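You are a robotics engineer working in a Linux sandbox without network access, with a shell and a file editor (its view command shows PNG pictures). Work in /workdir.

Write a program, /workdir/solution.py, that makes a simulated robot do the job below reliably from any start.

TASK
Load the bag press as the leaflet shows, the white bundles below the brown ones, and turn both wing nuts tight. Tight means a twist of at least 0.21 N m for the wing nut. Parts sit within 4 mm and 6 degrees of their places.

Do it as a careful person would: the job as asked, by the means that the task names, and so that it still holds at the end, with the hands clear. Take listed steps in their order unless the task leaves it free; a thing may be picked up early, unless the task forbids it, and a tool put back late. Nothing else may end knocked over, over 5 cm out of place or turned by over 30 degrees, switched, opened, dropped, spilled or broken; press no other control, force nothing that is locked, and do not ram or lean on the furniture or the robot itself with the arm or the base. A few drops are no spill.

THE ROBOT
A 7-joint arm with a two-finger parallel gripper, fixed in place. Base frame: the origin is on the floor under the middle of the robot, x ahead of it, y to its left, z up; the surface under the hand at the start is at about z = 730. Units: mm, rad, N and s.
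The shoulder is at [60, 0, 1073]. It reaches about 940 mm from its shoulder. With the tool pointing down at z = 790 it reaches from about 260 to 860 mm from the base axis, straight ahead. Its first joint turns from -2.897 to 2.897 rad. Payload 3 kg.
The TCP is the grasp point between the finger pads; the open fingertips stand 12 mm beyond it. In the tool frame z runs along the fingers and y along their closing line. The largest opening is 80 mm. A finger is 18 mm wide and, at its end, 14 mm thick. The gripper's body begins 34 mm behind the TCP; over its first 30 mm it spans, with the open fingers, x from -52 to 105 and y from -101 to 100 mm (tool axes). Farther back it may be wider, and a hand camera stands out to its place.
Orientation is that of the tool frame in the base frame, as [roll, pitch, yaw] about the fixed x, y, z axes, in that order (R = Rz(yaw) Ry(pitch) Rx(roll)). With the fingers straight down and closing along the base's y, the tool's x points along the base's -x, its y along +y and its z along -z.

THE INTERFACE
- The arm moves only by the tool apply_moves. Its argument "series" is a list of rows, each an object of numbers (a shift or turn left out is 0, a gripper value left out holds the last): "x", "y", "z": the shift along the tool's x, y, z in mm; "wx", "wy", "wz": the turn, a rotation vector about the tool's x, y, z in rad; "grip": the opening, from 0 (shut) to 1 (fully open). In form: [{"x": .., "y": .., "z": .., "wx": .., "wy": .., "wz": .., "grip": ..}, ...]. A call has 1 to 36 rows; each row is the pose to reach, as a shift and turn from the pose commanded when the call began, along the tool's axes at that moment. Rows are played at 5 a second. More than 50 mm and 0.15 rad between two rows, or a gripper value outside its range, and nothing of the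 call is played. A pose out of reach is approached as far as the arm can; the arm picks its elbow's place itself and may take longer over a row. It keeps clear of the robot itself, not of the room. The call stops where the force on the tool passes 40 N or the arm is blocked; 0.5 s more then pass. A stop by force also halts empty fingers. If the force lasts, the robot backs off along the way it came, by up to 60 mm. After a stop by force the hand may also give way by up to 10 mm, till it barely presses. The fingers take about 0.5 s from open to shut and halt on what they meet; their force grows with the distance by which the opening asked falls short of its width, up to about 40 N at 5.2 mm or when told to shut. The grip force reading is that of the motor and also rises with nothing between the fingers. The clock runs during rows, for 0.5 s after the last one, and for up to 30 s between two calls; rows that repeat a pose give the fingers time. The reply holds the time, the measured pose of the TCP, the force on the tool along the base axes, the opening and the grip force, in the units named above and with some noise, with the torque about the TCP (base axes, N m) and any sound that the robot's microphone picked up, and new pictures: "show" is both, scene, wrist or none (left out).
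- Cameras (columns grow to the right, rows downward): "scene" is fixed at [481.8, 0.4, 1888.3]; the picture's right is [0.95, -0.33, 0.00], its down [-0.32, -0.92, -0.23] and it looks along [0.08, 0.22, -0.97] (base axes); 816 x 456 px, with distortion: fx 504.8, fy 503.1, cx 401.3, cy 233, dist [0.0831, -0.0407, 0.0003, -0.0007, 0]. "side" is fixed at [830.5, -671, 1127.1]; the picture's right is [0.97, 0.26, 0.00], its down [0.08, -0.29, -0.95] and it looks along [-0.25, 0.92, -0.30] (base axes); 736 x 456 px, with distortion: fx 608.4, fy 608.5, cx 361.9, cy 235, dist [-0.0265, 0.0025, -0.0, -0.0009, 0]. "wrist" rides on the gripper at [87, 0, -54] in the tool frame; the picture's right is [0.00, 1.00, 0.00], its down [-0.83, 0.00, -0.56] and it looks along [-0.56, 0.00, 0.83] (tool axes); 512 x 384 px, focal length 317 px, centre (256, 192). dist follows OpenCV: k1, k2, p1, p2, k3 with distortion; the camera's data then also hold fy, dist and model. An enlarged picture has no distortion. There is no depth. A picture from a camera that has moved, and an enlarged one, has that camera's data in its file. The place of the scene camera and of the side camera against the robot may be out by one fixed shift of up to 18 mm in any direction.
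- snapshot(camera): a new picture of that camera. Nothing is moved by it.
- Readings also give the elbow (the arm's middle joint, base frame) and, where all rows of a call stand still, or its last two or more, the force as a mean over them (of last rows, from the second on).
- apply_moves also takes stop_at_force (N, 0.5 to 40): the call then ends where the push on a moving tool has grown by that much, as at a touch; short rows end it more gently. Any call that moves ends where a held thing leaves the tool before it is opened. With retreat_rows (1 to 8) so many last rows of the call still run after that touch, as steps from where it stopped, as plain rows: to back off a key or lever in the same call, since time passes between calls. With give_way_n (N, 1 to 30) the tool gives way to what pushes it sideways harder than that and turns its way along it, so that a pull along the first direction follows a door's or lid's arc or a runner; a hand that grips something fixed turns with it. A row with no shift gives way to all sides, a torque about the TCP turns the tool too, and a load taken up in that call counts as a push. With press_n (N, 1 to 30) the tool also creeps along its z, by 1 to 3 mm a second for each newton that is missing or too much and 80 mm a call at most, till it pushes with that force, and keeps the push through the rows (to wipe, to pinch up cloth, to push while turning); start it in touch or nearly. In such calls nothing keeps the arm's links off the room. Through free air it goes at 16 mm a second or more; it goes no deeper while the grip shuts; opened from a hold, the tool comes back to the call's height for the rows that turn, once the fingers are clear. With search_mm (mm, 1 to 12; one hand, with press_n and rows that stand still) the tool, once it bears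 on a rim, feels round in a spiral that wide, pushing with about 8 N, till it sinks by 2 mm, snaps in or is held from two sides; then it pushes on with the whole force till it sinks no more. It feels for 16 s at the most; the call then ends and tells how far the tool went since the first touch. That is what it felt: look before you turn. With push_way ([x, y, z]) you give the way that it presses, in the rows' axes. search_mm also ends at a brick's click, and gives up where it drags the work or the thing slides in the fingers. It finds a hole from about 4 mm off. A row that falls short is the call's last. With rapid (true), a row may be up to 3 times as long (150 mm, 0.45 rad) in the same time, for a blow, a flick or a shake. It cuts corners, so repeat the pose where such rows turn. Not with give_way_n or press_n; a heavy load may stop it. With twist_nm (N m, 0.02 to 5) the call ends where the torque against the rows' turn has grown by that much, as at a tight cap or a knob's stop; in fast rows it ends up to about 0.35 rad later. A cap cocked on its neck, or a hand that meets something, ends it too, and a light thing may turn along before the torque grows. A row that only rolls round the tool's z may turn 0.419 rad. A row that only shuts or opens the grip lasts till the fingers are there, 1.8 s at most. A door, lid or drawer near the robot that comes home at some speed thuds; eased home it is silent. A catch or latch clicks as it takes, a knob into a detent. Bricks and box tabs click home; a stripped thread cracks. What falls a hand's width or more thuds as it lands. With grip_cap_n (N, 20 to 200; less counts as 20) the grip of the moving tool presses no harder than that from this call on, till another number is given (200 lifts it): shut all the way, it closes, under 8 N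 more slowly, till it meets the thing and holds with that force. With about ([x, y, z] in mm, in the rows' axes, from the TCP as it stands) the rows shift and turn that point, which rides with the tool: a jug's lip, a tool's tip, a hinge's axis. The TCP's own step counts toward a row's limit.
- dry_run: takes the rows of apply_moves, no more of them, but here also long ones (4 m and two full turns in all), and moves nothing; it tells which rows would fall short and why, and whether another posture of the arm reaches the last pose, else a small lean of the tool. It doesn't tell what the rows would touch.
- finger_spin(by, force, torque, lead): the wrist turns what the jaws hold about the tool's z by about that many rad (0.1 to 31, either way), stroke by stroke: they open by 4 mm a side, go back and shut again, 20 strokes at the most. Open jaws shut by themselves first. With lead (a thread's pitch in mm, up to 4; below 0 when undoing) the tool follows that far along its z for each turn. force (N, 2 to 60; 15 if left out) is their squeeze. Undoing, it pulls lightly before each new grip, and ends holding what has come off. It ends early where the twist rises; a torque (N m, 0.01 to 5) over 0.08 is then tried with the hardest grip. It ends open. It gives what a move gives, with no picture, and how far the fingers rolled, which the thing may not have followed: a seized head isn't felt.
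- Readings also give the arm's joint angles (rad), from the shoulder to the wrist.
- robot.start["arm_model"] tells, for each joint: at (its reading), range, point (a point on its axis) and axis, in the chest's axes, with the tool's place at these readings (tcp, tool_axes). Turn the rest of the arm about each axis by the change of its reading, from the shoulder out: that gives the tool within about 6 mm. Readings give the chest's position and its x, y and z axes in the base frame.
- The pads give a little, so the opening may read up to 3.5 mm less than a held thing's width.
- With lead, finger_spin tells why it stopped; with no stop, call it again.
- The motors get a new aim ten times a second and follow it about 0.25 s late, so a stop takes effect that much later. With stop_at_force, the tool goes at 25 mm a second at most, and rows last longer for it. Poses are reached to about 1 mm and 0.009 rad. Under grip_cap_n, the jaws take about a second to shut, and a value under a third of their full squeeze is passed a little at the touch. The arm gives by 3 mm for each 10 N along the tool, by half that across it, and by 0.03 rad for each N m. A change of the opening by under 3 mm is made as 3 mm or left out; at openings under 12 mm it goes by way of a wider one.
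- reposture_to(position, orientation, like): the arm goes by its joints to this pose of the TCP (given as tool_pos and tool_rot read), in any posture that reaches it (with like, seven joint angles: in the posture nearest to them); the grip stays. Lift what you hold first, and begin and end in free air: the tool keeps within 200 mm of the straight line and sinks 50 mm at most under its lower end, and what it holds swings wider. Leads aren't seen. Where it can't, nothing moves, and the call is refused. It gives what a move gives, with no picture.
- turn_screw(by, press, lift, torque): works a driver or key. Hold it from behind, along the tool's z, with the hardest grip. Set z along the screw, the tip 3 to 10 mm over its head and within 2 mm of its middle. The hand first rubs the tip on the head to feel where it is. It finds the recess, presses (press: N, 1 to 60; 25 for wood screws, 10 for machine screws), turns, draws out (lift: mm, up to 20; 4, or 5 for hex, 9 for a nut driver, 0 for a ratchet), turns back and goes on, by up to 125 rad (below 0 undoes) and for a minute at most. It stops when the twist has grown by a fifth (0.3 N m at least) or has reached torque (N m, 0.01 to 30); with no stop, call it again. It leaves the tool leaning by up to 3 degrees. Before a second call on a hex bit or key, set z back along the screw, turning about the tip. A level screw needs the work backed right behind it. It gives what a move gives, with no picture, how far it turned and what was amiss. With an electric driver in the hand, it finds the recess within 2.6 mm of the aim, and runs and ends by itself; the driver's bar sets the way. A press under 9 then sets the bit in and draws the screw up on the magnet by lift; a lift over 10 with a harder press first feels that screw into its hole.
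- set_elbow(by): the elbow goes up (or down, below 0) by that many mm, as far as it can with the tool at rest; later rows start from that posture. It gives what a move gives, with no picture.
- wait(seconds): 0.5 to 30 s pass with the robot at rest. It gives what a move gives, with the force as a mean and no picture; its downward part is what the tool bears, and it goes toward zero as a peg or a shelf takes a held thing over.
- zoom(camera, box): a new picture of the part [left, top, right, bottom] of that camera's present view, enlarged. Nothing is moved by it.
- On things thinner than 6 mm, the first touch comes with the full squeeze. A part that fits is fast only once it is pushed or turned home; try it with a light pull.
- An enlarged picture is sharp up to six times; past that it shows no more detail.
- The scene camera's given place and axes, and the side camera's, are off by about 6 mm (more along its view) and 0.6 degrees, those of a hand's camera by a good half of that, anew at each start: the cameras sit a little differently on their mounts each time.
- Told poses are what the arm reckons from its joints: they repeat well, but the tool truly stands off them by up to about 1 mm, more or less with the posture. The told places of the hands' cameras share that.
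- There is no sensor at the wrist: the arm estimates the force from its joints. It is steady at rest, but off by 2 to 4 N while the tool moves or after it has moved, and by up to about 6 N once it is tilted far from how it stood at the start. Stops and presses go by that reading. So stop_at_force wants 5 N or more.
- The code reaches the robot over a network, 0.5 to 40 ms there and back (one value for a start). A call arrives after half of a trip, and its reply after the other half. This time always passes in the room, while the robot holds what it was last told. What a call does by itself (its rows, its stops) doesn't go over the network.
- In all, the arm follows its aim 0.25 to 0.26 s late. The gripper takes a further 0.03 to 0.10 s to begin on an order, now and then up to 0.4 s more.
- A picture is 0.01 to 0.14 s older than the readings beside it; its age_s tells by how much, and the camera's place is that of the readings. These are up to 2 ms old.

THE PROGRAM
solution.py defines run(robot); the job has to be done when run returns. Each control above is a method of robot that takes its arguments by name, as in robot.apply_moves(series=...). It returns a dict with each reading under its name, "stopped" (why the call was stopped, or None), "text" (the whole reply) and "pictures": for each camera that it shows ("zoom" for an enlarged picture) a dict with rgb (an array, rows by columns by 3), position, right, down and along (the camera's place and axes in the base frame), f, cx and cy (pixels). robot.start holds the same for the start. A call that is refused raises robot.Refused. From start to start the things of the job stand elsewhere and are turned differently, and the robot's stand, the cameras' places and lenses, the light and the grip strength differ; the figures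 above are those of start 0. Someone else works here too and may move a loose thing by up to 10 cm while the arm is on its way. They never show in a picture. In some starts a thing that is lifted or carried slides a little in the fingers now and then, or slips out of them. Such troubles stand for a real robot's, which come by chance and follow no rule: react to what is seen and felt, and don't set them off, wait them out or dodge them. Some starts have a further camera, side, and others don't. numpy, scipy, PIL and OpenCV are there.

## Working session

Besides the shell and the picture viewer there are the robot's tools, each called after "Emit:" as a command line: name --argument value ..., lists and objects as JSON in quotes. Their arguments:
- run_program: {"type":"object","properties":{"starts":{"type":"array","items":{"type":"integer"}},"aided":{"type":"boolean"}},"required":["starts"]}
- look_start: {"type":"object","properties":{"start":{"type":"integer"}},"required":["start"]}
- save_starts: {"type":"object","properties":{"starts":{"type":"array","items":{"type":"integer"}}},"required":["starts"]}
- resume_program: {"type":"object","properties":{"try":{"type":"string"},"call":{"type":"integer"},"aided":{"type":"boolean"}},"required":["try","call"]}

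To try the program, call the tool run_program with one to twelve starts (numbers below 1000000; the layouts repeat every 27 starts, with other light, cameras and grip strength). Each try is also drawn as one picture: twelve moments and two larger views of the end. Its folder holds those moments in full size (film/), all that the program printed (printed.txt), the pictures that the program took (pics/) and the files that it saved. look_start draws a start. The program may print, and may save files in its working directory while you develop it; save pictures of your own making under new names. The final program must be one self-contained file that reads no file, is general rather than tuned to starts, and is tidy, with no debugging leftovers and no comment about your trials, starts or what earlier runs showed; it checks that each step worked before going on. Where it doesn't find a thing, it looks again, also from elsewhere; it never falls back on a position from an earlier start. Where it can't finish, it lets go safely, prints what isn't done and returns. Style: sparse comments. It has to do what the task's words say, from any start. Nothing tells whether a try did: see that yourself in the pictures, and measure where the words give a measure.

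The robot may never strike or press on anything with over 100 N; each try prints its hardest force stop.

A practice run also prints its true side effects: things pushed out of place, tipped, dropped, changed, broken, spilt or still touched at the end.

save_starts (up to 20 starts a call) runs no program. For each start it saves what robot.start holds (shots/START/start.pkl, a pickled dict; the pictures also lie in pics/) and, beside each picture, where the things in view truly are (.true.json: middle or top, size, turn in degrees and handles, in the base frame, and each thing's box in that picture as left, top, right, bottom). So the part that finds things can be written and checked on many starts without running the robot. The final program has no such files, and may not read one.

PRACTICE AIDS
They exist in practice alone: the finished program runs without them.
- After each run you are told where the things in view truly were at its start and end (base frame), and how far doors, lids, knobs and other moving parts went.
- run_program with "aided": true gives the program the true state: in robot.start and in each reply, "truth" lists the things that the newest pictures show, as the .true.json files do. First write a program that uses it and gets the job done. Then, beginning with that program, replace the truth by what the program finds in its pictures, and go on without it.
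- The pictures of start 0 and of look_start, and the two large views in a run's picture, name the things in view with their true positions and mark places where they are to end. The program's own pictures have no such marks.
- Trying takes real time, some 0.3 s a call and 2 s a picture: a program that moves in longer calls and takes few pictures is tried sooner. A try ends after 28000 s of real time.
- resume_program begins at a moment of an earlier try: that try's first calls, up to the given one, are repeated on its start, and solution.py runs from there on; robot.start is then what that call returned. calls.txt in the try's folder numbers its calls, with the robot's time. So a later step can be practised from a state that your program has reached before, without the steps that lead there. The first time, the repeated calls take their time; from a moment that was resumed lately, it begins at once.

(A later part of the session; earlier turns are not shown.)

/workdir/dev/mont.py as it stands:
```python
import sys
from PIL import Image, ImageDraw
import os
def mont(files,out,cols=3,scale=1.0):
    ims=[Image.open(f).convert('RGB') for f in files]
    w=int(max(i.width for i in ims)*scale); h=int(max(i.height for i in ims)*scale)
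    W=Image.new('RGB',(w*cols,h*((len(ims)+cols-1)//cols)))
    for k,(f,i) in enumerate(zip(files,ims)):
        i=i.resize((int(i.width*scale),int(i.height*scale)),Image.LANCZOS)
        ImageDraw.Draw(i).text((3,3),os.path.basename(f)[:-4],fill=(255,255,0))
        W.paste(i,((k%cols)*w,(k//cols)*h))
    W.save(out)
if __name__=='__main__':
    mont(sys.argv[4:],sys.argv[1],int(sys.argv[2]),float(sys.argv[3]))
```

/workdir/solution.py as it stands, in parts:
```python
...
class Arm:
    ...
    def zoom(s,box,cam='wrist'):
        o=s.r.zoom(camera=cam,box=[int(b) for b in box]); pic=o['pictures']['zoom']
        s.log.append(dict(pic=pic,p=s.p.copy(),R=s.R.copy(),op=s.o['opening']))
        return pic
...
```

View /workdir/tmp/m1.png

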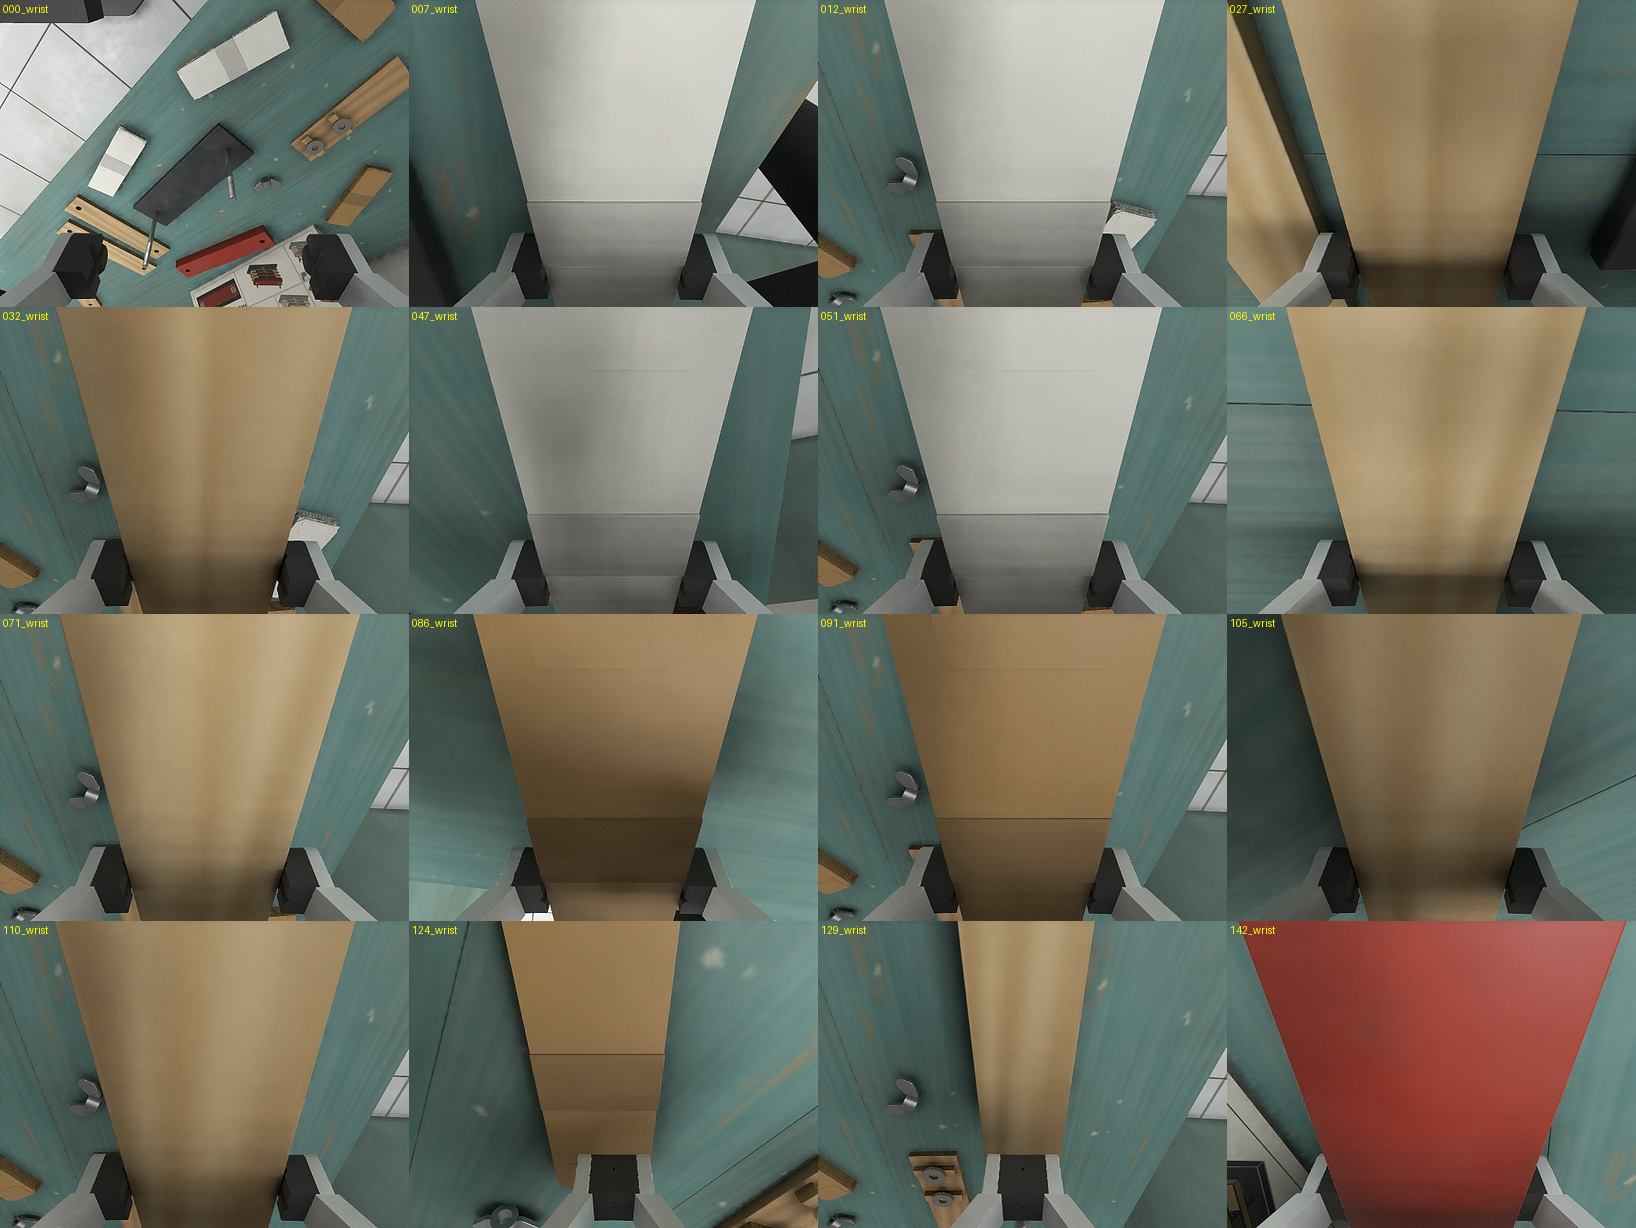

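View /workdir/tmp/m2.png

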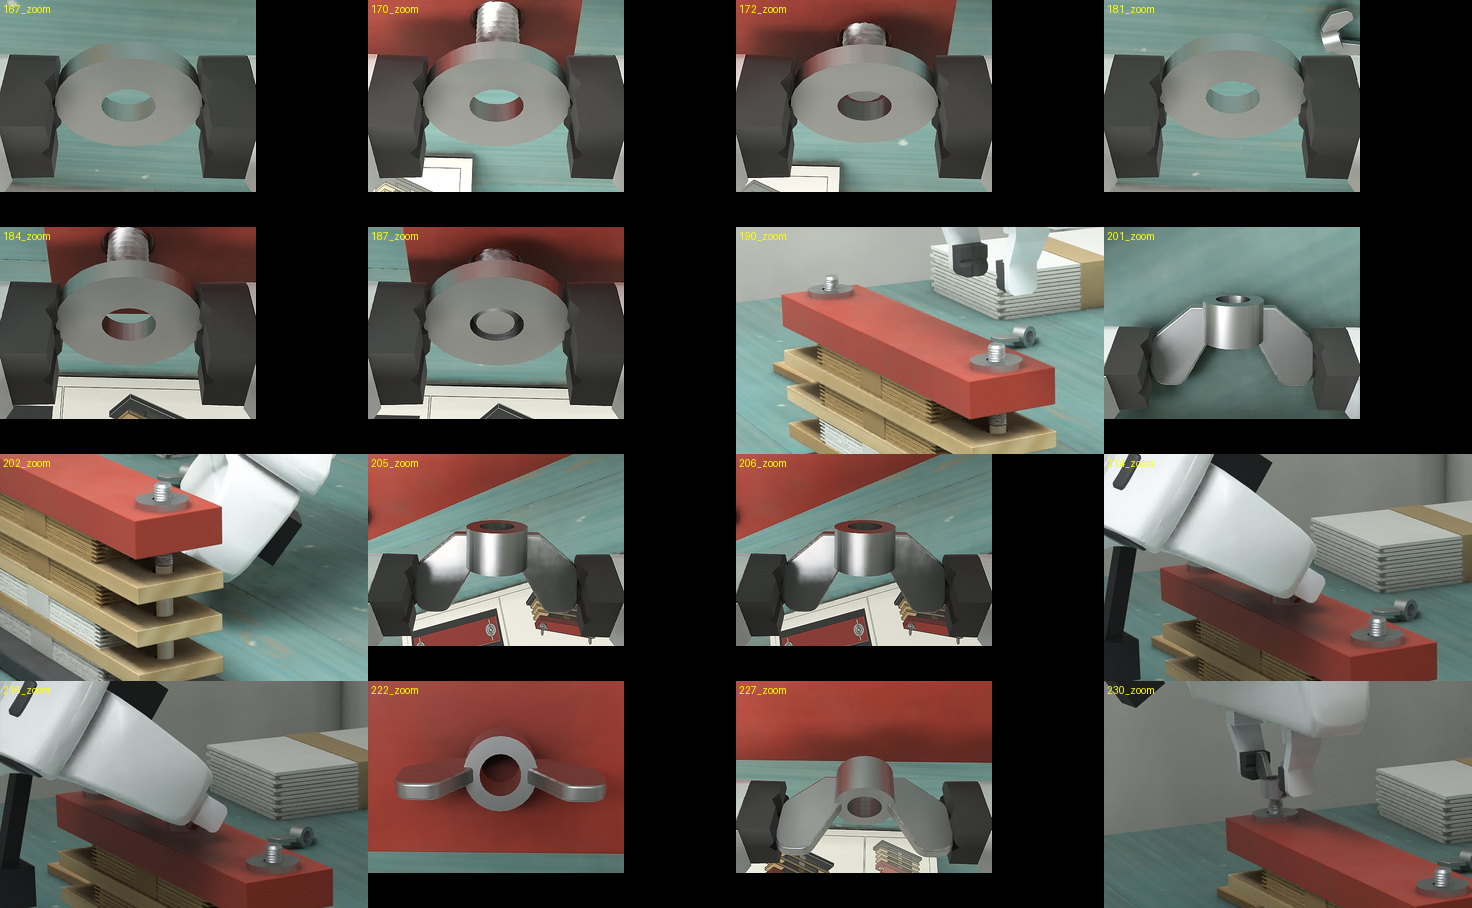

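```bash
mkdir -p /workdir/src && cd /workdir && cat > src/a_core.py <<'E'
"""Loads the bag press and tightens its two wing nuts. Units: mm, rad, N."""
import math
from dataclasses import dataclass
from itertools import product
from math import pi, radians

import cv2
import numpy as np
from scipy.spatial.transform import Rotation

UP = np.array([0.0, 0.0, 1.0])


class Trouble(Exception):
    """A step didn't work."""


# ---------------------------------------------------------------- geometry

def rotation(vector):
    return cv2.Rodrigues(np.asarray(vector, float))[0]


def turn_between(a, b):
    """The turn from orientation a to b, as a vector in base axes."""
    return Rotation.from_matrix(b @ a.T).as_rotvec()


def yawed(angle):
    return rotation([0, 0, angle])


def way(angle):
    return np.array([math.cos(angle), math.sin(angle), 0.0])


def heading(v):
    return math.atan2(v[1], v[0])


def wrap(angle, period=2 * pi):
    return (angle + period / 2) % period - period / 2


def length(v):
    return float(np.linalg.norm(v))


def at_height(p, z):
    return np.array([p[0], p[1], z])


def hand(angle, pitch=0.0):
    """Fingers down, the tool's x at this heading; a positive pitch raises the camera."""
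    return yawed(angle) @ np.diag([1.0, -1.0, -1.0]) @ rotation([0, pitch, 0])


@dataclass
class Pose:
    p: np.ndarray
    R: np.ndarray

    def __matmul__(self, other):
        return Pose(self.p + self.R @ other.p, self.R @ other.R)

    def inverse(self):
        return Pose(-self.R.T @ self.p, self.R.T)

    def place(self, points):
        return np.asarray(points, float) @ self.R.T + self.p

    def local(self, points):
        return (np.asarray(points, float) - self.p) @ self.R

    def shifted(self, by):
        return Pose(self.p + by, self.R)

    def lifted_to(self, z):
        return Pose(at_height(self.p, z), self.R)

    def nudged(self, step):
        """Shifted and turned along its own axes."""
        return self @ Pose(np.asarray(step[:3], float), rotation(step[3:]))

    def toward(self, other, part):
        return Pose(self.p + part * (other.p - self.p), rotation(part * turn_between(self.R, other.R)) @ self.R)

    def apart(self, other):
        return length(other.p - self.p), length(turn_between(self.R, other.R))

    @property
    def yaw(self):
        return heading(self.R[:, 0])


E
cat > src/b_arm.py <<'E'
# ---------------------------------------------------------------- the arm

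def tool_pose(reading):
    return Pose(np.array(reading["tool_pos"], float), Rotation.from_euler("xyz", reading["tool_rot"]).as_matrix())


class Chain:
    """The arm's kinematics, with the elbow kept upright."""

    def __init__(self, start):
        model = start["arm_model"]
        chest = Pose(np.array(start["chest position"], float), np.array(start["chest axes"], float).T)
        self.zero = np.array(model["at"])
        self.low, self.high = np.array(model["range"]).T
        self.points = chest.place(model["point"])
        self.axes = np.array(model["axis"]) @ chest.R.T
        self.axes /= np.linalg.norm(self.axes, axis=1, keepdims=True)
        self.tool = Pose(chest.place(model["tcp"]), chest.R @ np.array(model["tool_axes"]).T)
        self.shoulder = self.points[0]

    def azimuth(self, p):
        return heading(p - self.shoulder)

    def radius(self, p):
        return length((p - self.shoulder)[:2])

    def polar(self, azimuth, radius, z):
        return at_height(self.shoulder + radius * way(azimuth), z)

    def forward(self, q):
        R, t = np.eye(3), np.zeros(3)
        points, axes = np.empty((7, 3)), np.empty((7, 3))
        for i, angle in enumerate(q - self.zero):
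            points[i], axes[i] = R @ self.points[i] + t, R @ self.axes[i]
            R = R @ rotation(self.axes[i] * angle)
            t = points[i] - R @ self.points[i]
        return Pose(t, R) @ self.tool, points, axes

    def roll_of(self, pose):
        """Roughly the last joint's angle at this pose."""
        z = pose.R[:, 2]
        upright = rotation(np.cross(z, -UP) * math.acos(min(1, -z[2])) / max(length(z[:2]), 1e-9)) @ pose.R
        middle = (self.low[6] + self.high[6]) / 2
        return middle + wrap(pi - heading(upright[:, 0]) + self.azimuth(pose.p) - middle)

    def solve(self, pose, margin=0.1):
        """Joint angles for the pose, or None where a joint would be nearer than margin to its stop."""
        q = np.array([self.azimuth(pose.p), 0.6, 0, 1.6, 0, 0.9, self.roll_of(pose)])
        free = [0, 1, 3, 4, 5, 6]
        for _ in range(40):
            tool, points, axes = self.forward(q)
            error = np.r_[(pose.p - tool.p) / 300, turn_between(tool.R, pose.R)]
            if length(error) < 2e-3:
                inside = np.all(q > self.low + margin) and np.all(q < self.high - margin)
                return q if inside and abs(q[4]) < 1.4 else None
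            J = np.c_[np.cross(axes, tool.p - points) / 300, axes][free].T
            step = np.linalg.solve(J.T @ J + 1e-3 * np.eye(6), J.T @ error)
            q[free] += step * min(1, 0.5 / length(step))
            q[3] = max(q[3], 0.4)
        return None


class Arm:
    def __init__(self, robot):
        self.robot = robot
        self.chain = Chain(robot.start)
        self.note(robot.start)
        self.aim = self.pose

    def note(self, reply):
        self.reply = reply
        self.pose = tool_pose(reply)
        self.joints = np.array(reply["joint angles"])
        self.opening = reply["opening"]
        return reply

    def rows(self, poses):
        names = ("x", "y", "z", "wx", "wy", "wz")
        steps = [np.r_[pose.p - self.aim.p, turn_between(self.aim.R, pose.R)].reshape(2, 3) @ self.aim.R
                 for pose in poses]
        return [dict(zip(names, step.ravel().tolist())) for step in steps]

    def play(self, poses, opening=None, **options):
        """Goes through the poses; tells whether it came to the last one."""
        for first in range(0, len(poses), 18):
            part = poses[first:first + 18]
            rows = self.rows(part)
            if opening is not None:
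                rows[0]["grip"] = opening / 80
            self.note(self.robot.apply_moves(series=rows, **options))
            off, askew = self.pose.apart(part[-1])
            if self.reply["stopped"] or off > 6 or askew > 0.06:
                self.aim = self.pose
                return False
            self.aim = part[-1] if options else part[-1].toward(self.pose, 0.4)
        return True

    def line(self, goal, step=40, **options):
        off, askew = self.aim.apart(goal)
        n = max(1, math.ceil(off / step), math.ceil(askew / 0.13))
        return self.play([self.aim.toward(goal, i / n) for i in range(1, n + 1)] + [goal], **options)

    def grip(self, opening, **options):
        self.note(self.robot.apply_moves(series=[{"grip": opening / 80}] * 2, **options))
        return self.opening

    def sweep(self, start, goal, inward=0.0):
        """Poses on an arc round the shoulder, rolling the way that the last joint allows."""
        chain = self.chain
        ends = []
        for pose in (start, goal):
            azimuth, roll = chain.azimuth(pose.p), chain.roll_of(pose)
            lean = turn_between(hand(pi - roll), yawed(-azimuth) @ pose.R)
            ends.append(np.r_[azimuth, chain.radius(pose.p), pose.p[2], roll, lean])

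        def pose_at(s):
            azimuth, radius, z, roll, *lean = ends[0] + s * (ends[1] - ends[0])
            p = chain.polar(azimuth, radius - inward * math.sin(pi * s), z)
            return Pose(p, yawed(azimuth) @ rotation(lean) @ hand(pi - roll))

        probes = [pose_at(s) for s in np.linspace(0, 1, 13)]
        gaps = np.array([a.apart(b) for a, b in zip(probes, probes[1:])])
        n = max(1, math.ceil(12 * (gaps / [42, 0.135]).max()))
        return [pose_at(i / n) for i in range(1, n + 1)]


E
cat > dev/t_ik.py <<'E'
import pickle,time,sys
exec(open('src/a_core.py').read()+open('src/b_arm.py').read())
s=pickle.load(open('shots/3/start.pkl','rb'))
c=Chain(s)
for k in range(6):
    s2=pickle.load(open(f'shots/{k}/start.pkl','rb'))
    t,_,_=c.forward(np.array(s2['joint angles'])); print(t.apart(tool_pose(s2)), s2['chest position'])
t0=time.time()
for z in (745,920,1000):
  for pitch in (-45,-30,0,10,20,30,40,45):
    ok=[r for r in range(250,960,4) if c.solve(Pose(c.polar(.3,r,z),hand(.3,radians(pitch)))) is not None]
    print(z,pitch,ok and (ok[0],ok[-1],len(ok)==(ok[-1]-ok[0])//4+1), ok and np.round(c.solve(Pose(c.polar(.3,ok[-1],z),hand(.3,radians(pitch)))),2))
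print((time.time()-t0)/24/177)
E
python3 dev/t_ik.py
```

```text
(0.4467090018106016, 0.00010125274279050705) [-0.1, 0.1, 1072.9]
(0.6792086685525569, 0.0013976409396317315) [-0.1, 0.1, 1073.0]
(0.5761586924004318, 0.0008510509571801988) [-0.3, 0.0, 1073.1]
(0.23918953852954716, 0.0013051007291583186) [0.1, 0.0, 1073.0]
(0.3382103855462139, 0.0019475082158999114) [-0.1, -0.1, 1073.2]
(0.17657788183298936, 0.0010249265980612902) [-0.0, 0.2, 1073.1]
745 -45 (250, 626, True) [ 0.3   1.48  0.    0.47 -0.    1.97 -3.14]
745 -30 (250, 682, True) [ 0.3   1.37  0.    0.64 -0.    1.66 -3.14]
745 0 (302, 794, True) [ 0.3   1.37  0.    0.67 -0.    1.1  -3.14]
745 10 (326, 826, True) [ 0.3   1.42  0.    0.63 -0.    0.91 -3.14]
745 20 (422, 854, True) [ 0.3   1.51  0.    0.53 -0.    0.75 -3.14]
745 30 (550, 870, True) [ 0.3   1.49  0.    0.65 -0.    0.48 -3.14]
745 40 (666, 882, True) [ 0.3   1.56  0.    0.6  -0.    0.28 -3.14]
745 45 (718, 882, True) [ 0.3   1.56  0.    0.66 -0.    0.14 -3.14]
920 -45 (250, 630, True) [ 0.3   1.13  0.    0.66 -0.    2.13 -3.14]
920 -30 (250, 686, True) [ 0.3   1.12  0.    0.65 -0.    1.9  -3.14]
920 0 (330, 806, True) [ 0.3   1.23  0.    0.49 -0.    1.42 -3.14]
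920 10 (366, 838, True) [ 0.3   1.16  0.    0.67 -0.    1.14 -3.14]
920 20 (402, 870, True) [ 0.3   1.2   0.    0.66 -0.    0.94 -3.14]
920 30 (426, 898, True) [ 0.3   1.28  0.    0.58 -0.    0.76 -3.14]
920 40 (482, 918, True) [ 0.3   1.34  0.    0.55 -0.    0.55 -3.14]
920 45 (586, 922, True) [ 0.3   1.31  0.    0.65 -0.    0.4  -3.14]
1000 -45 (250, 622, True) [ 0.3   1.08  0.    0.56 -0.    2.29 -3.14]
1000 -30 (250, 674, True) [ 0.3   1.01  0.    0.64 -0.    2.02 -3.14]
1000 0 (294, 794, True) [ 0.3   1.07  0.    0.58 -0.    1.5  -3.14]
1000 10 (342, 830, True) [ 0.3   1.05  0.    0.65 -0.    1.26 -3.14]
1000 20 (382, 866, True) [ 0.3   1.11  0.    0.6  -0.    1.07 -3.14]
1000 30 (418, 894, True) [ 0.3   1.13  0.    0.65 -0.    0.84 -3.14]
1000 40 (446, 918, True) [ 0.3   1.2   0.    0.6  -0.    0.64 -3.14]
1000 45 (454, 926, True) [ 0.3   1.22  0.    0.62 -0.    0.52 -3.14]
0.002510240129607321
```

```bash
cd /workdir && cat > dev/s1.py <<'E'
import pickle
def run(robot):
    a=Arm(robot); c=a.chain; log=[]
    w=robot.start['pictures']['wrist']
    eye=a.pose.inverse()@Pose(w['position'],np.c_[w['right'],w['down'],w['along']])
    def go(goal):
        ok=a.play(a.sweep(a.aim,goal)+[goal])
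        q3=a.joints[2]
        if abs(q3)>0.25:
            a.note(robot.set_elbow(by=200)); 
            print('elbow',q3,a.joints[2],np.round(a.pose.apart(goal),3),a.reply['time_s'])
        if not ok: print('short',a.reply['stopped'],np.round(a.pose.apart(goal),3),a.joints,c.solve(goal))
    def shot(tag,P=None,mm=0):
        if P is None: o=robot.snapshot(camera='wrist'); pic=o['pictures']['wrist']
        else:
            d=(a.pose@eye).local(P); u,v=317.2*d[:2]/d[2]+[256,192]; h=max(32,317*mm/d[2])
            o=robot.zoom(camera='wrist',box=[int(max(0,u-h*4/3)),int(max(0,v-h)),int(min(512,u+h*4/3)),int(min(384,v+h))]); pic=o['pictures']['zoom']
        log.append(dict(tag=tag,pic=pic,p=a.pose.p,R=a.pose.R,truth=o.get('truth')))
    T=robot.start['truth']
    beds=[t for t in T if t['name']=='press bed']
    az=c.azimuth(np.array(beds[0]['centre'])) if beds else 0.5
    now=c.azimuth(a.pose.p)
    az+=radians(80)*(1 if now>az else -1)
    go(Pose(c.polar(az,340,1080),hand(az+pi)))
    o=robot.snapshot(camera='scene'); T=o['truth']; log.append(dict(tag='scene',pic=o['pictures']['scene'],truth=T,q=a.joints))
    bed=[t for t in T if t['name']=='press bed'][0]
    C=at_height(bed['centre'],872); u=way(radians(bed['yaw']))
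    A=C+108*u; B=C-108*u
    az=c.azimuth(C)
    go(Pose(at_height(C,1020),hand(az+pi))); shot('bed')
    for S,z,rel,pitch in ((C,940,100,0),(C,940,190,0),(C,940,280,0),(C,940,370,0),(C,1020,360,0),(C,960,360,28),(C,960,180,28),(A,935,180,0),(A,935,360,0),(B,935,360,0),(B,935,180,0)):
        go(Pose(at_height(S,z),hand(c.azimuth(S)+radians(rel),radians(pitch)))); shot('bed')
        if S is not C and rel==180: shot('stud',S,15)
    for t in sorted(T,key=lambda t:c.azimuth(np.array(t['centre']))):
        P=np.array(t['centre'],float); az=c.azimuth(P); r=c.radius(P); n=t['name']
        if n in('press bed','leaflet','washer rest'): continue
        if n=='wing nut':
            g=Pose(c.polar(az,min(r-45,840),925),hand(az,radians(30)))
            if c.solve(g) is None: g=Pose(c.polar(az,r-45,925),hand(az,radians(10)))
            go(g); shot(n,P,50)
            go(Pose(c.polar(az,min(r,770),925),hand(az+pi))); shot(n,P,50)
            continue
        for h in (radians(t['yaw']),radians(t['yaw'])+pi):
            g=Pose(at_height(P+way(h)*(t['size'][0]/2-50),925),hand(h))
            if c.solve(g,.3) is not None: break
        else: g=Pose(c.polar(az,min(r,770),925),hand(az+pi))
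        go(g)
        shot(n,P,50) if n=='washer' else shot(n)
    print('time',a.reply['time_s'],len(log))
    for l in log: l['pic']=dict(l['pic'])
    pickle.dump(log,open('log.pkl','wb'))
E
cat src/a_core.py src/b_arm.py dev/s1.py > solution.py
```

```text
(no output)
```

Emit:
run_program --starts '[14,22]' --aided true

```text
start 14: the program ran to its end; ended at 103 s after 75 calls; force stops 0; side effects: none; picture: runs/020_start14/film.png
truly, at the start (base frame, mm): press bed middle [462.0, 444.0, 801.0], turned -55.0 degrees; white bag bundle middle [184.0, 568.0, 738.0], turned 47.0 degrees; press board middle [688.0, 389.0, 735.0], turned 45.0 degrees; white bag bundle middle [359.0, 344.0, 738.0], turned -63.0 degrees; press board middle [656.0, 237.0, 735.0], turned 48.0 degrees; brown bag bundle middle [253.0, 523.0, 738.0], turned 49.0 degrees; press board middle [839.0, 158.0, 735.0], turned 32.0 degrees; brown bag bundle middle [98.0, 637.0, 738.0], turned -107.0 degrees; press beam middle [446.0, 725.0, 741.0], turned -45.0 degrees; washer middle [312.0, 681.0, 748.0], turned -55.0 degrees; washer middle [344.0, 636.0, 748.0], turned -55.0 degrees; wing nut middle [139.0, 798.0, 739.0], turned -3.0 degrees; wing nut middle [272.0, 762.0, 747.0], turned -147.0 degrees
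truly, at the end (base frame, mm): press bed middle [462.0, 444.0, 801.0], turned -55.0 degrees; white bag bundle middle [184.0, 568.0, 738.0], turned 47.0 degrees; press board middle [688.0, 389.0, 735.0], turned 45.0 degrees; white bag bundle middle [359.0, 344.0, 738.0], turned -63.0 degrees; press board middle [656.0, 237.0, 735.0], turned 48.0 degrees; brown bag bundle middle [253.0, 523.0, 738.0], turned 49.0 degrees; press board middle [839.0, 158.0, 735.0], turned 32.0 degrees; brown bag bundle middle [98.0, 637.0, 738.0], turned -107.0 degrees; press beam middle [446.0, 725.0, 741.0], turned -45.0 degrees; washer middle [312.0, 681.0, 748.0], turned -55.0 degrees; washer middle [344.0, 636.0, 748.0], turned -55.0 degrees; wing nut middle [139.0, 798.0, 739.0], turned -3.0 degrees; wing nut middle [272.0, 762.0, 747.0], turned -147.0 degrees; washer rest middle [301.0, 697.0, 738.0], turned -55.0 degrees
elbow -0.688 -0.689 [64.079  0.497] 5.8
short None [64.079  0.497] [ 2.84  -0.759 -0.689  2.592 -0.482  1.225  0.744] [ 2.23092344e+00 -6.69615602e-01  0.00000000e+00  2.66995783e+00
  9.08317819e-05  1.14119698e+00 -2.90984906e-04]
elbow -1.091 -0.599 [0.806 0.003] 12.3
elbow -0.688 -0.51 [1.01  0.002] 16.3
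elbow -0.262 -0.26 [0.3   0.001] 35.5
elbow -0.391 -0.391 [0.834 0.003] 37.8
elbow -0.318 -0.318 [0.571 0.005] 52.8
elbow -0.469 -0.346 [1.929 0.006] 57.7
elbow -0.298 -0.298 [0.688 0.004] 60.3
elbow 0.428 0.428 [0.797 0.004] 76.5
elbow 0.325 0.093 [0.459 0.004] 79.5
elbow -0.468 -0.305 [0.75  0.002] 86.6
elbow -0.382 -0.161 [0.354 0.004] 101.1
time 102.6 29

start 22: the program ran to its end; ended at 116 s after 80 calls; force stops 0; side effects: none; picture: runs/020_start22/film.png
truly, at the start (base frame, mm): press bed middle [467.0, 381.0, 801.0], turned 128.0 degrees; white bag bundle middle [180.0, 536.0, 738.0], turned 48.0 degrees; press board middle [564.0, 200.0, 735.0], turned 41.0 degrees; white bag bundle middle [393.0, 268.0, 738.0], turned 136.0 degrees; press board middle [654.0, 142.0, 735.0], turned 42.0 degrees; brown bag bundle middle [242.0, 461.0, 738.0], turned 33.0 degrees; press board middle [744.0, 67.0, 735.0], turned -121.0 degrees; brown bag bundle middle [58.0, 656.0, 738.0], turned 172.0 degrees; press beam middle [558.0, 544.0, 741.0], turned -26.0 degrees; washer middle [295.0, 629.0, 748.0], turned -40.0 degrees; washer middle [337.0, 594.0, 748.0], turned -40.0 degrees; wing nut middle [401.0, 698.0, 739.0], turned -137.0 degrees; wing nut middle [329.0, 544.0, 739.0], turned -124.0 degrees
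truly, at the end (base frame, mm): press bed middle [467.0, 381.0, 801.0], turned 128.0 degrees; white bag bundle middle [180.0, 536.0, 738.0], turned 48.0 degrees; press board middle [564.0, 200.0, 735.0], turned 41.0 degrees; white bag bundle middle [393.0, 268.0, 738.0], turned 136.0 degrees; press board middle [654.0, 142.0, 735.0], turned 42.0 degrees; brown bag bundle middle [242.0, 461.0, 738.0], turned 33.0 degrees; press board middle [744.0, 67.0, 735.0], turned -121.0 degrees; brown bag bundle middle [58.0, 656.0, 738.0], turned 172.0 degrees; press beam middle [558.0, 544.0, 741.0], turned -26.0 degrees; washer middle [295.0, 629.0, 748.0], turned -40.0 degrees; washer middle [337.0, 594.0, 748.0], turned -40.0 degrees; wing nut middle [401.0, 698.0, 739.0], turned -137.0 degrees; wing nut middle [329.0, 544.0, 739.0], turned -124.0 degrees; washer rest middle [279.0, 642.0, 738.0], turned -40.0 degrees
elbow -0.506 -0.269 [0.835 0.006] 4.9
elbow 0.332 0.332 [0.469 0.006] 10.8
elbow 0.391 0.391 [0.458 0.004] 17.8
elbow 0.571 0.571 [0.3   0.003] 21.8
elbow 0.784 0.291 [0.648 0.002] 26.4
elbow 0.3 0.3 [0.51  0.005] 28.4
elbow 0.265 0.267 [0.51  0.004] 30.8
elbow 0.466 0.466 [0.477 0.004] 45.5
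elbow 0.319 0.319 [0.624 0.006] 48.3
elbow 0.468 0.297 [0.81  0.004] 70.4
elbow 0.389 0.393 [0.317 0.004] 74.6
elbow 0.541 0.154 [0.491 0.004] 88.2
elbow -0.377 -0.18 [0.66  0.003] 95.5
elbow 0.257 0.257 [0.57  0.006] 101.8
elbow 0.372 0.372 [0.667 0.003] 108.5
time 116.0 29
```

```bash
cd /workdir && python3 dev/mont.py tmp/m1.png 5 0.62 $(ls runs/020_start22/pics/*.png | grep -v 000_ | tail -n +2 | head -30); cat shots/22/pics/000_scene.true.json | python3 -c "
import json,sys
for t in json.load(sys.stdin)['things']:
    if 'nut' in t['name'] or 'bed' in t['name']: print(t)"; python3 -c "
import pickle
L=pickle.load(open('runs/020_start22/log.pkl','rb'))
print([t for t in L[0]['truth'] if 'nut' in t['name']])
print([ (l['tag'],l['pic']['rgb'].shape, l['pic']['f']) for l in L][-8:]); print(L[-1]['pic'].keys())"
```

```text
{'name': 'press bed', 'centre': [467.0, 381.0, 801.0], 'size': [270.0, 90.0, 143.0], 'yaw': 128.0, 'tilt': 0, 'foot_top_z': [730.0, 872.0], 'box': [302, 185, 392, 255]}
{'name': 'wing nut', 'centre': [401.0, 698.0, 739.0], 'size': [18.0, 50.0, 26.0], 'yaw': -137.0, 'tilt': 90, 'foot_top_z': [730.0, 748.0], 'box': [226, 234, 243, 249]}
{'name': 'wing nut', 'centre': [329.0, 544.0, 739.0], 'size': [18.0, 50.0, 26.0], 'yaw': -124.0, 'tilt': 126, 'foot_top_z': [724.0, 754.0], 'box': [285, 255, 300, 273]}
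[{'name': 'wing nut', 'centre': [401.0, 698.0, 739.0], 'size': [18.0, 50.0, 26.0], 'yaw': -137.0, 'tilt': 90, 'foot_top_z': [730.0, 748.0]}, {'name': 'wing nut', 'centre': [329.0, 544.0, 739.0], 'size': [18.0, 50.0, 26.0], 'yaw': -124.0, 'tilt': 126, 'foot_top_z': [724.0, 754.0]}]
[('wing nut', (384, 512, 3), 944.3), ('wing nut', (384, 512, 3), 1059.3), ('wing nut', (384, 512, 3), 966.8), ('washer', (384, 512, 3), 850.4), ('brown bag bundle', (384, 512, 3), 317.2), ('washer', (384, 512, 3), 845.9), ('white bag bundle', (384, 512, 3), 317.2), ('brown bag bundle', (384, 512, 3), 317.2)]
dict_keys(['position', 'right', 'down', 'along', 'f', 'cx', 'cy', 'age_s', 'rgb'])
```

View /workdir/tmp/m1.png

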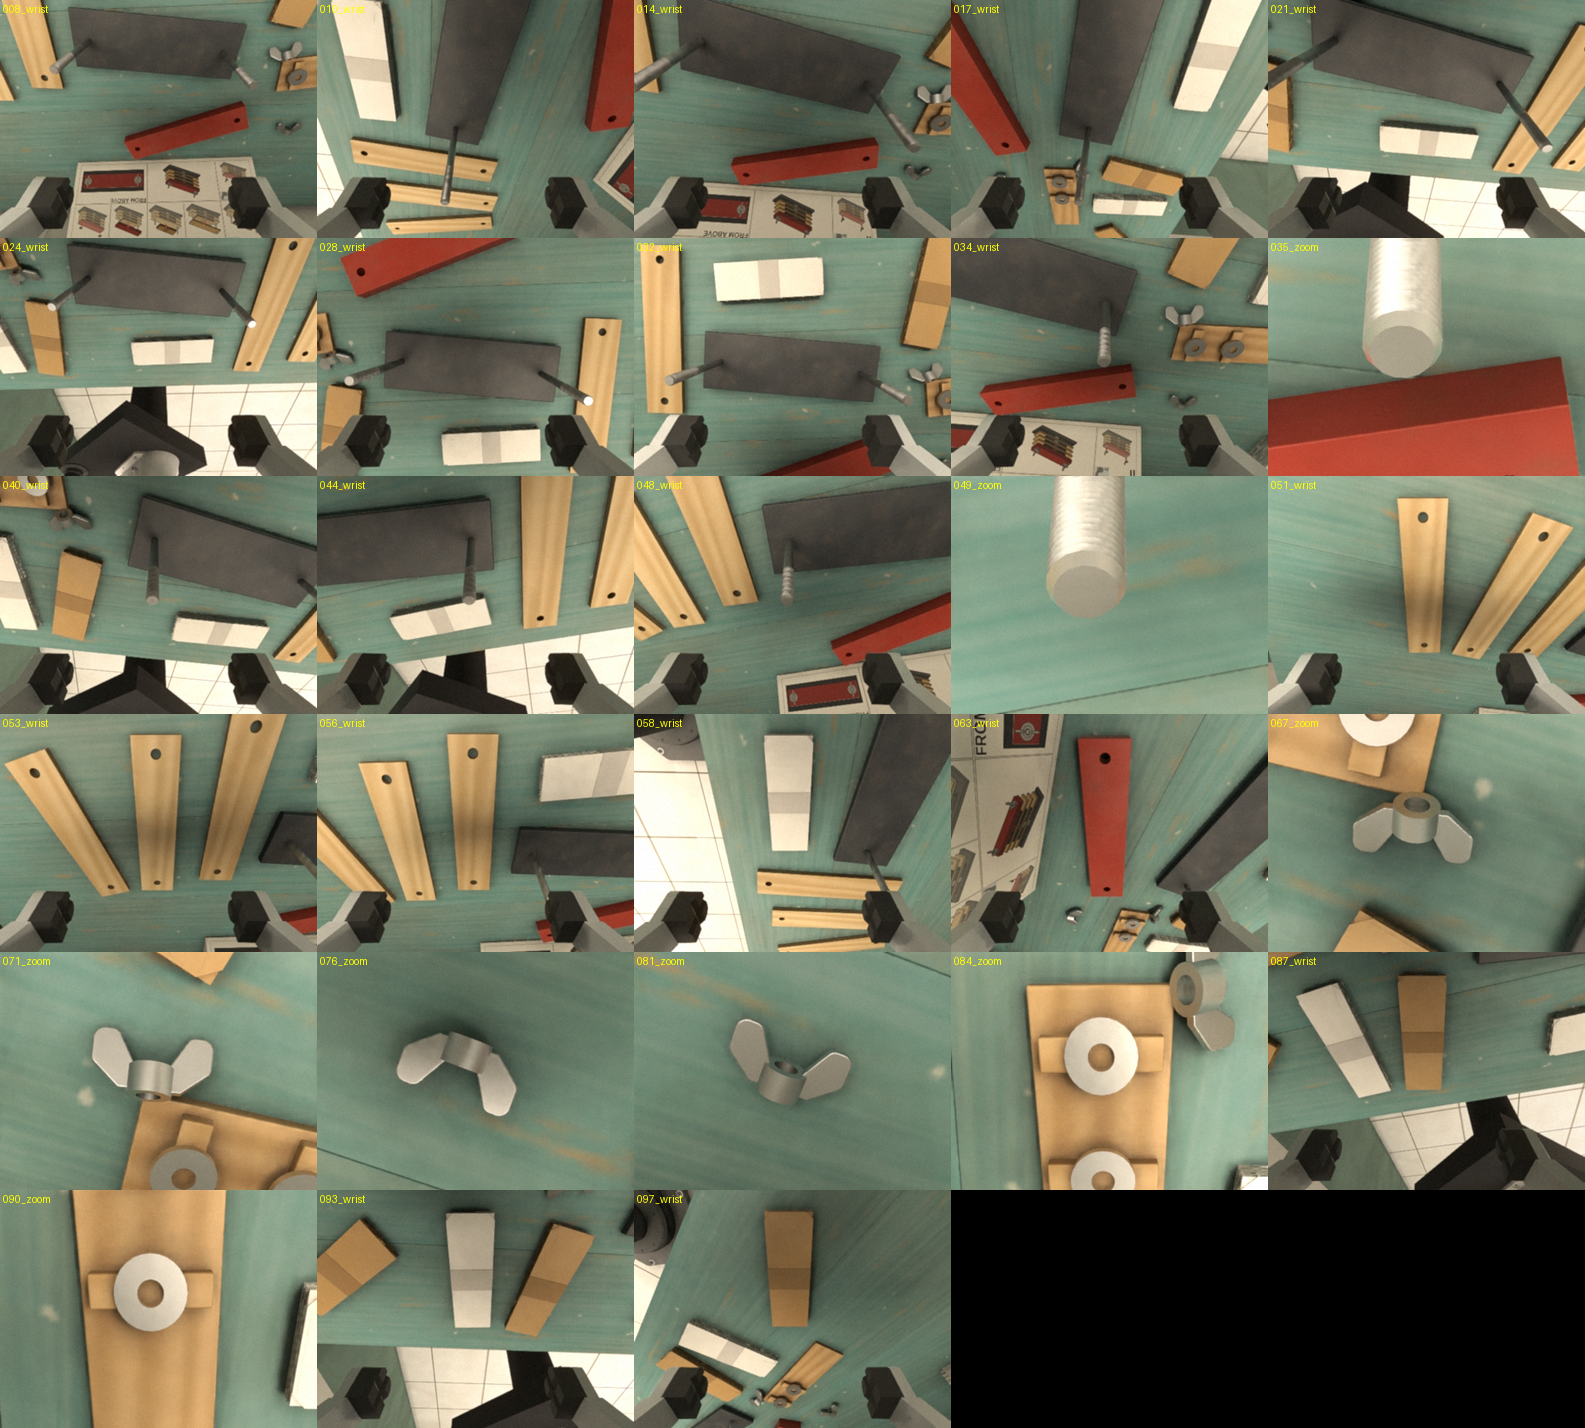

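```bash
cd /workdir && python3 - <<'E'
s=open('dev/s1.py').read()
i=s.index("    def go(goal):"); j=s.index("    def shot(")
s=s[:i]+'''    stat=[]
    def go(goal):
        path=a.sweep(a.aim,goal)+[goal]
        k=math.ceil(len(path)/14); n=math.ceil(len(path)/k)
        for i in range(0,len(path),n):
            part=path[i:i+n]
            ok=a.play(part)
            q=c.solve(part[-1],0.02)
            if not ok: print('short',a.reply['stopped'],np.round(a.pose.apart(part[-1]),3),a.joints,q)
            if q is not None and abs(q-a.joints).max()>(0.12 if i+n>=len(path) else 0.3):
                d=abs(q-a.joints).max(); t=a.reply['time_s']
                try:
                    a.note(robot.reposture_to(position=part[-1].p.tolist(),orientation=Rotation.from_matrix(part[-1].R).as_euler('xyz').tolist(),like=q.tolist()))
                    a.aim=part[-1]
                    stat.append([d,abs(q-a.joints).max(),*a.pose.apart(part[-1]),a.reply['time_s']-t])
                    if len(stat)==1: print(a.reply['text'][:150].replace('\\n',' '))
                except robot.Refused as e: print('refused',e)
'''+s[j:]
s=s.replace("print('time',a.reply['time_s'],len(log))","print('time',a.reply['time_s'],len(log),len(stat),np.round(np.mean(stat,0),3),np.round(np.max(stat,0),3))")
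open('dev/s1.py','w').write(s)
E
cat src/a_core.py src/b_arm.py dev/s1.py > solution.py
```

```text
(no output)
```

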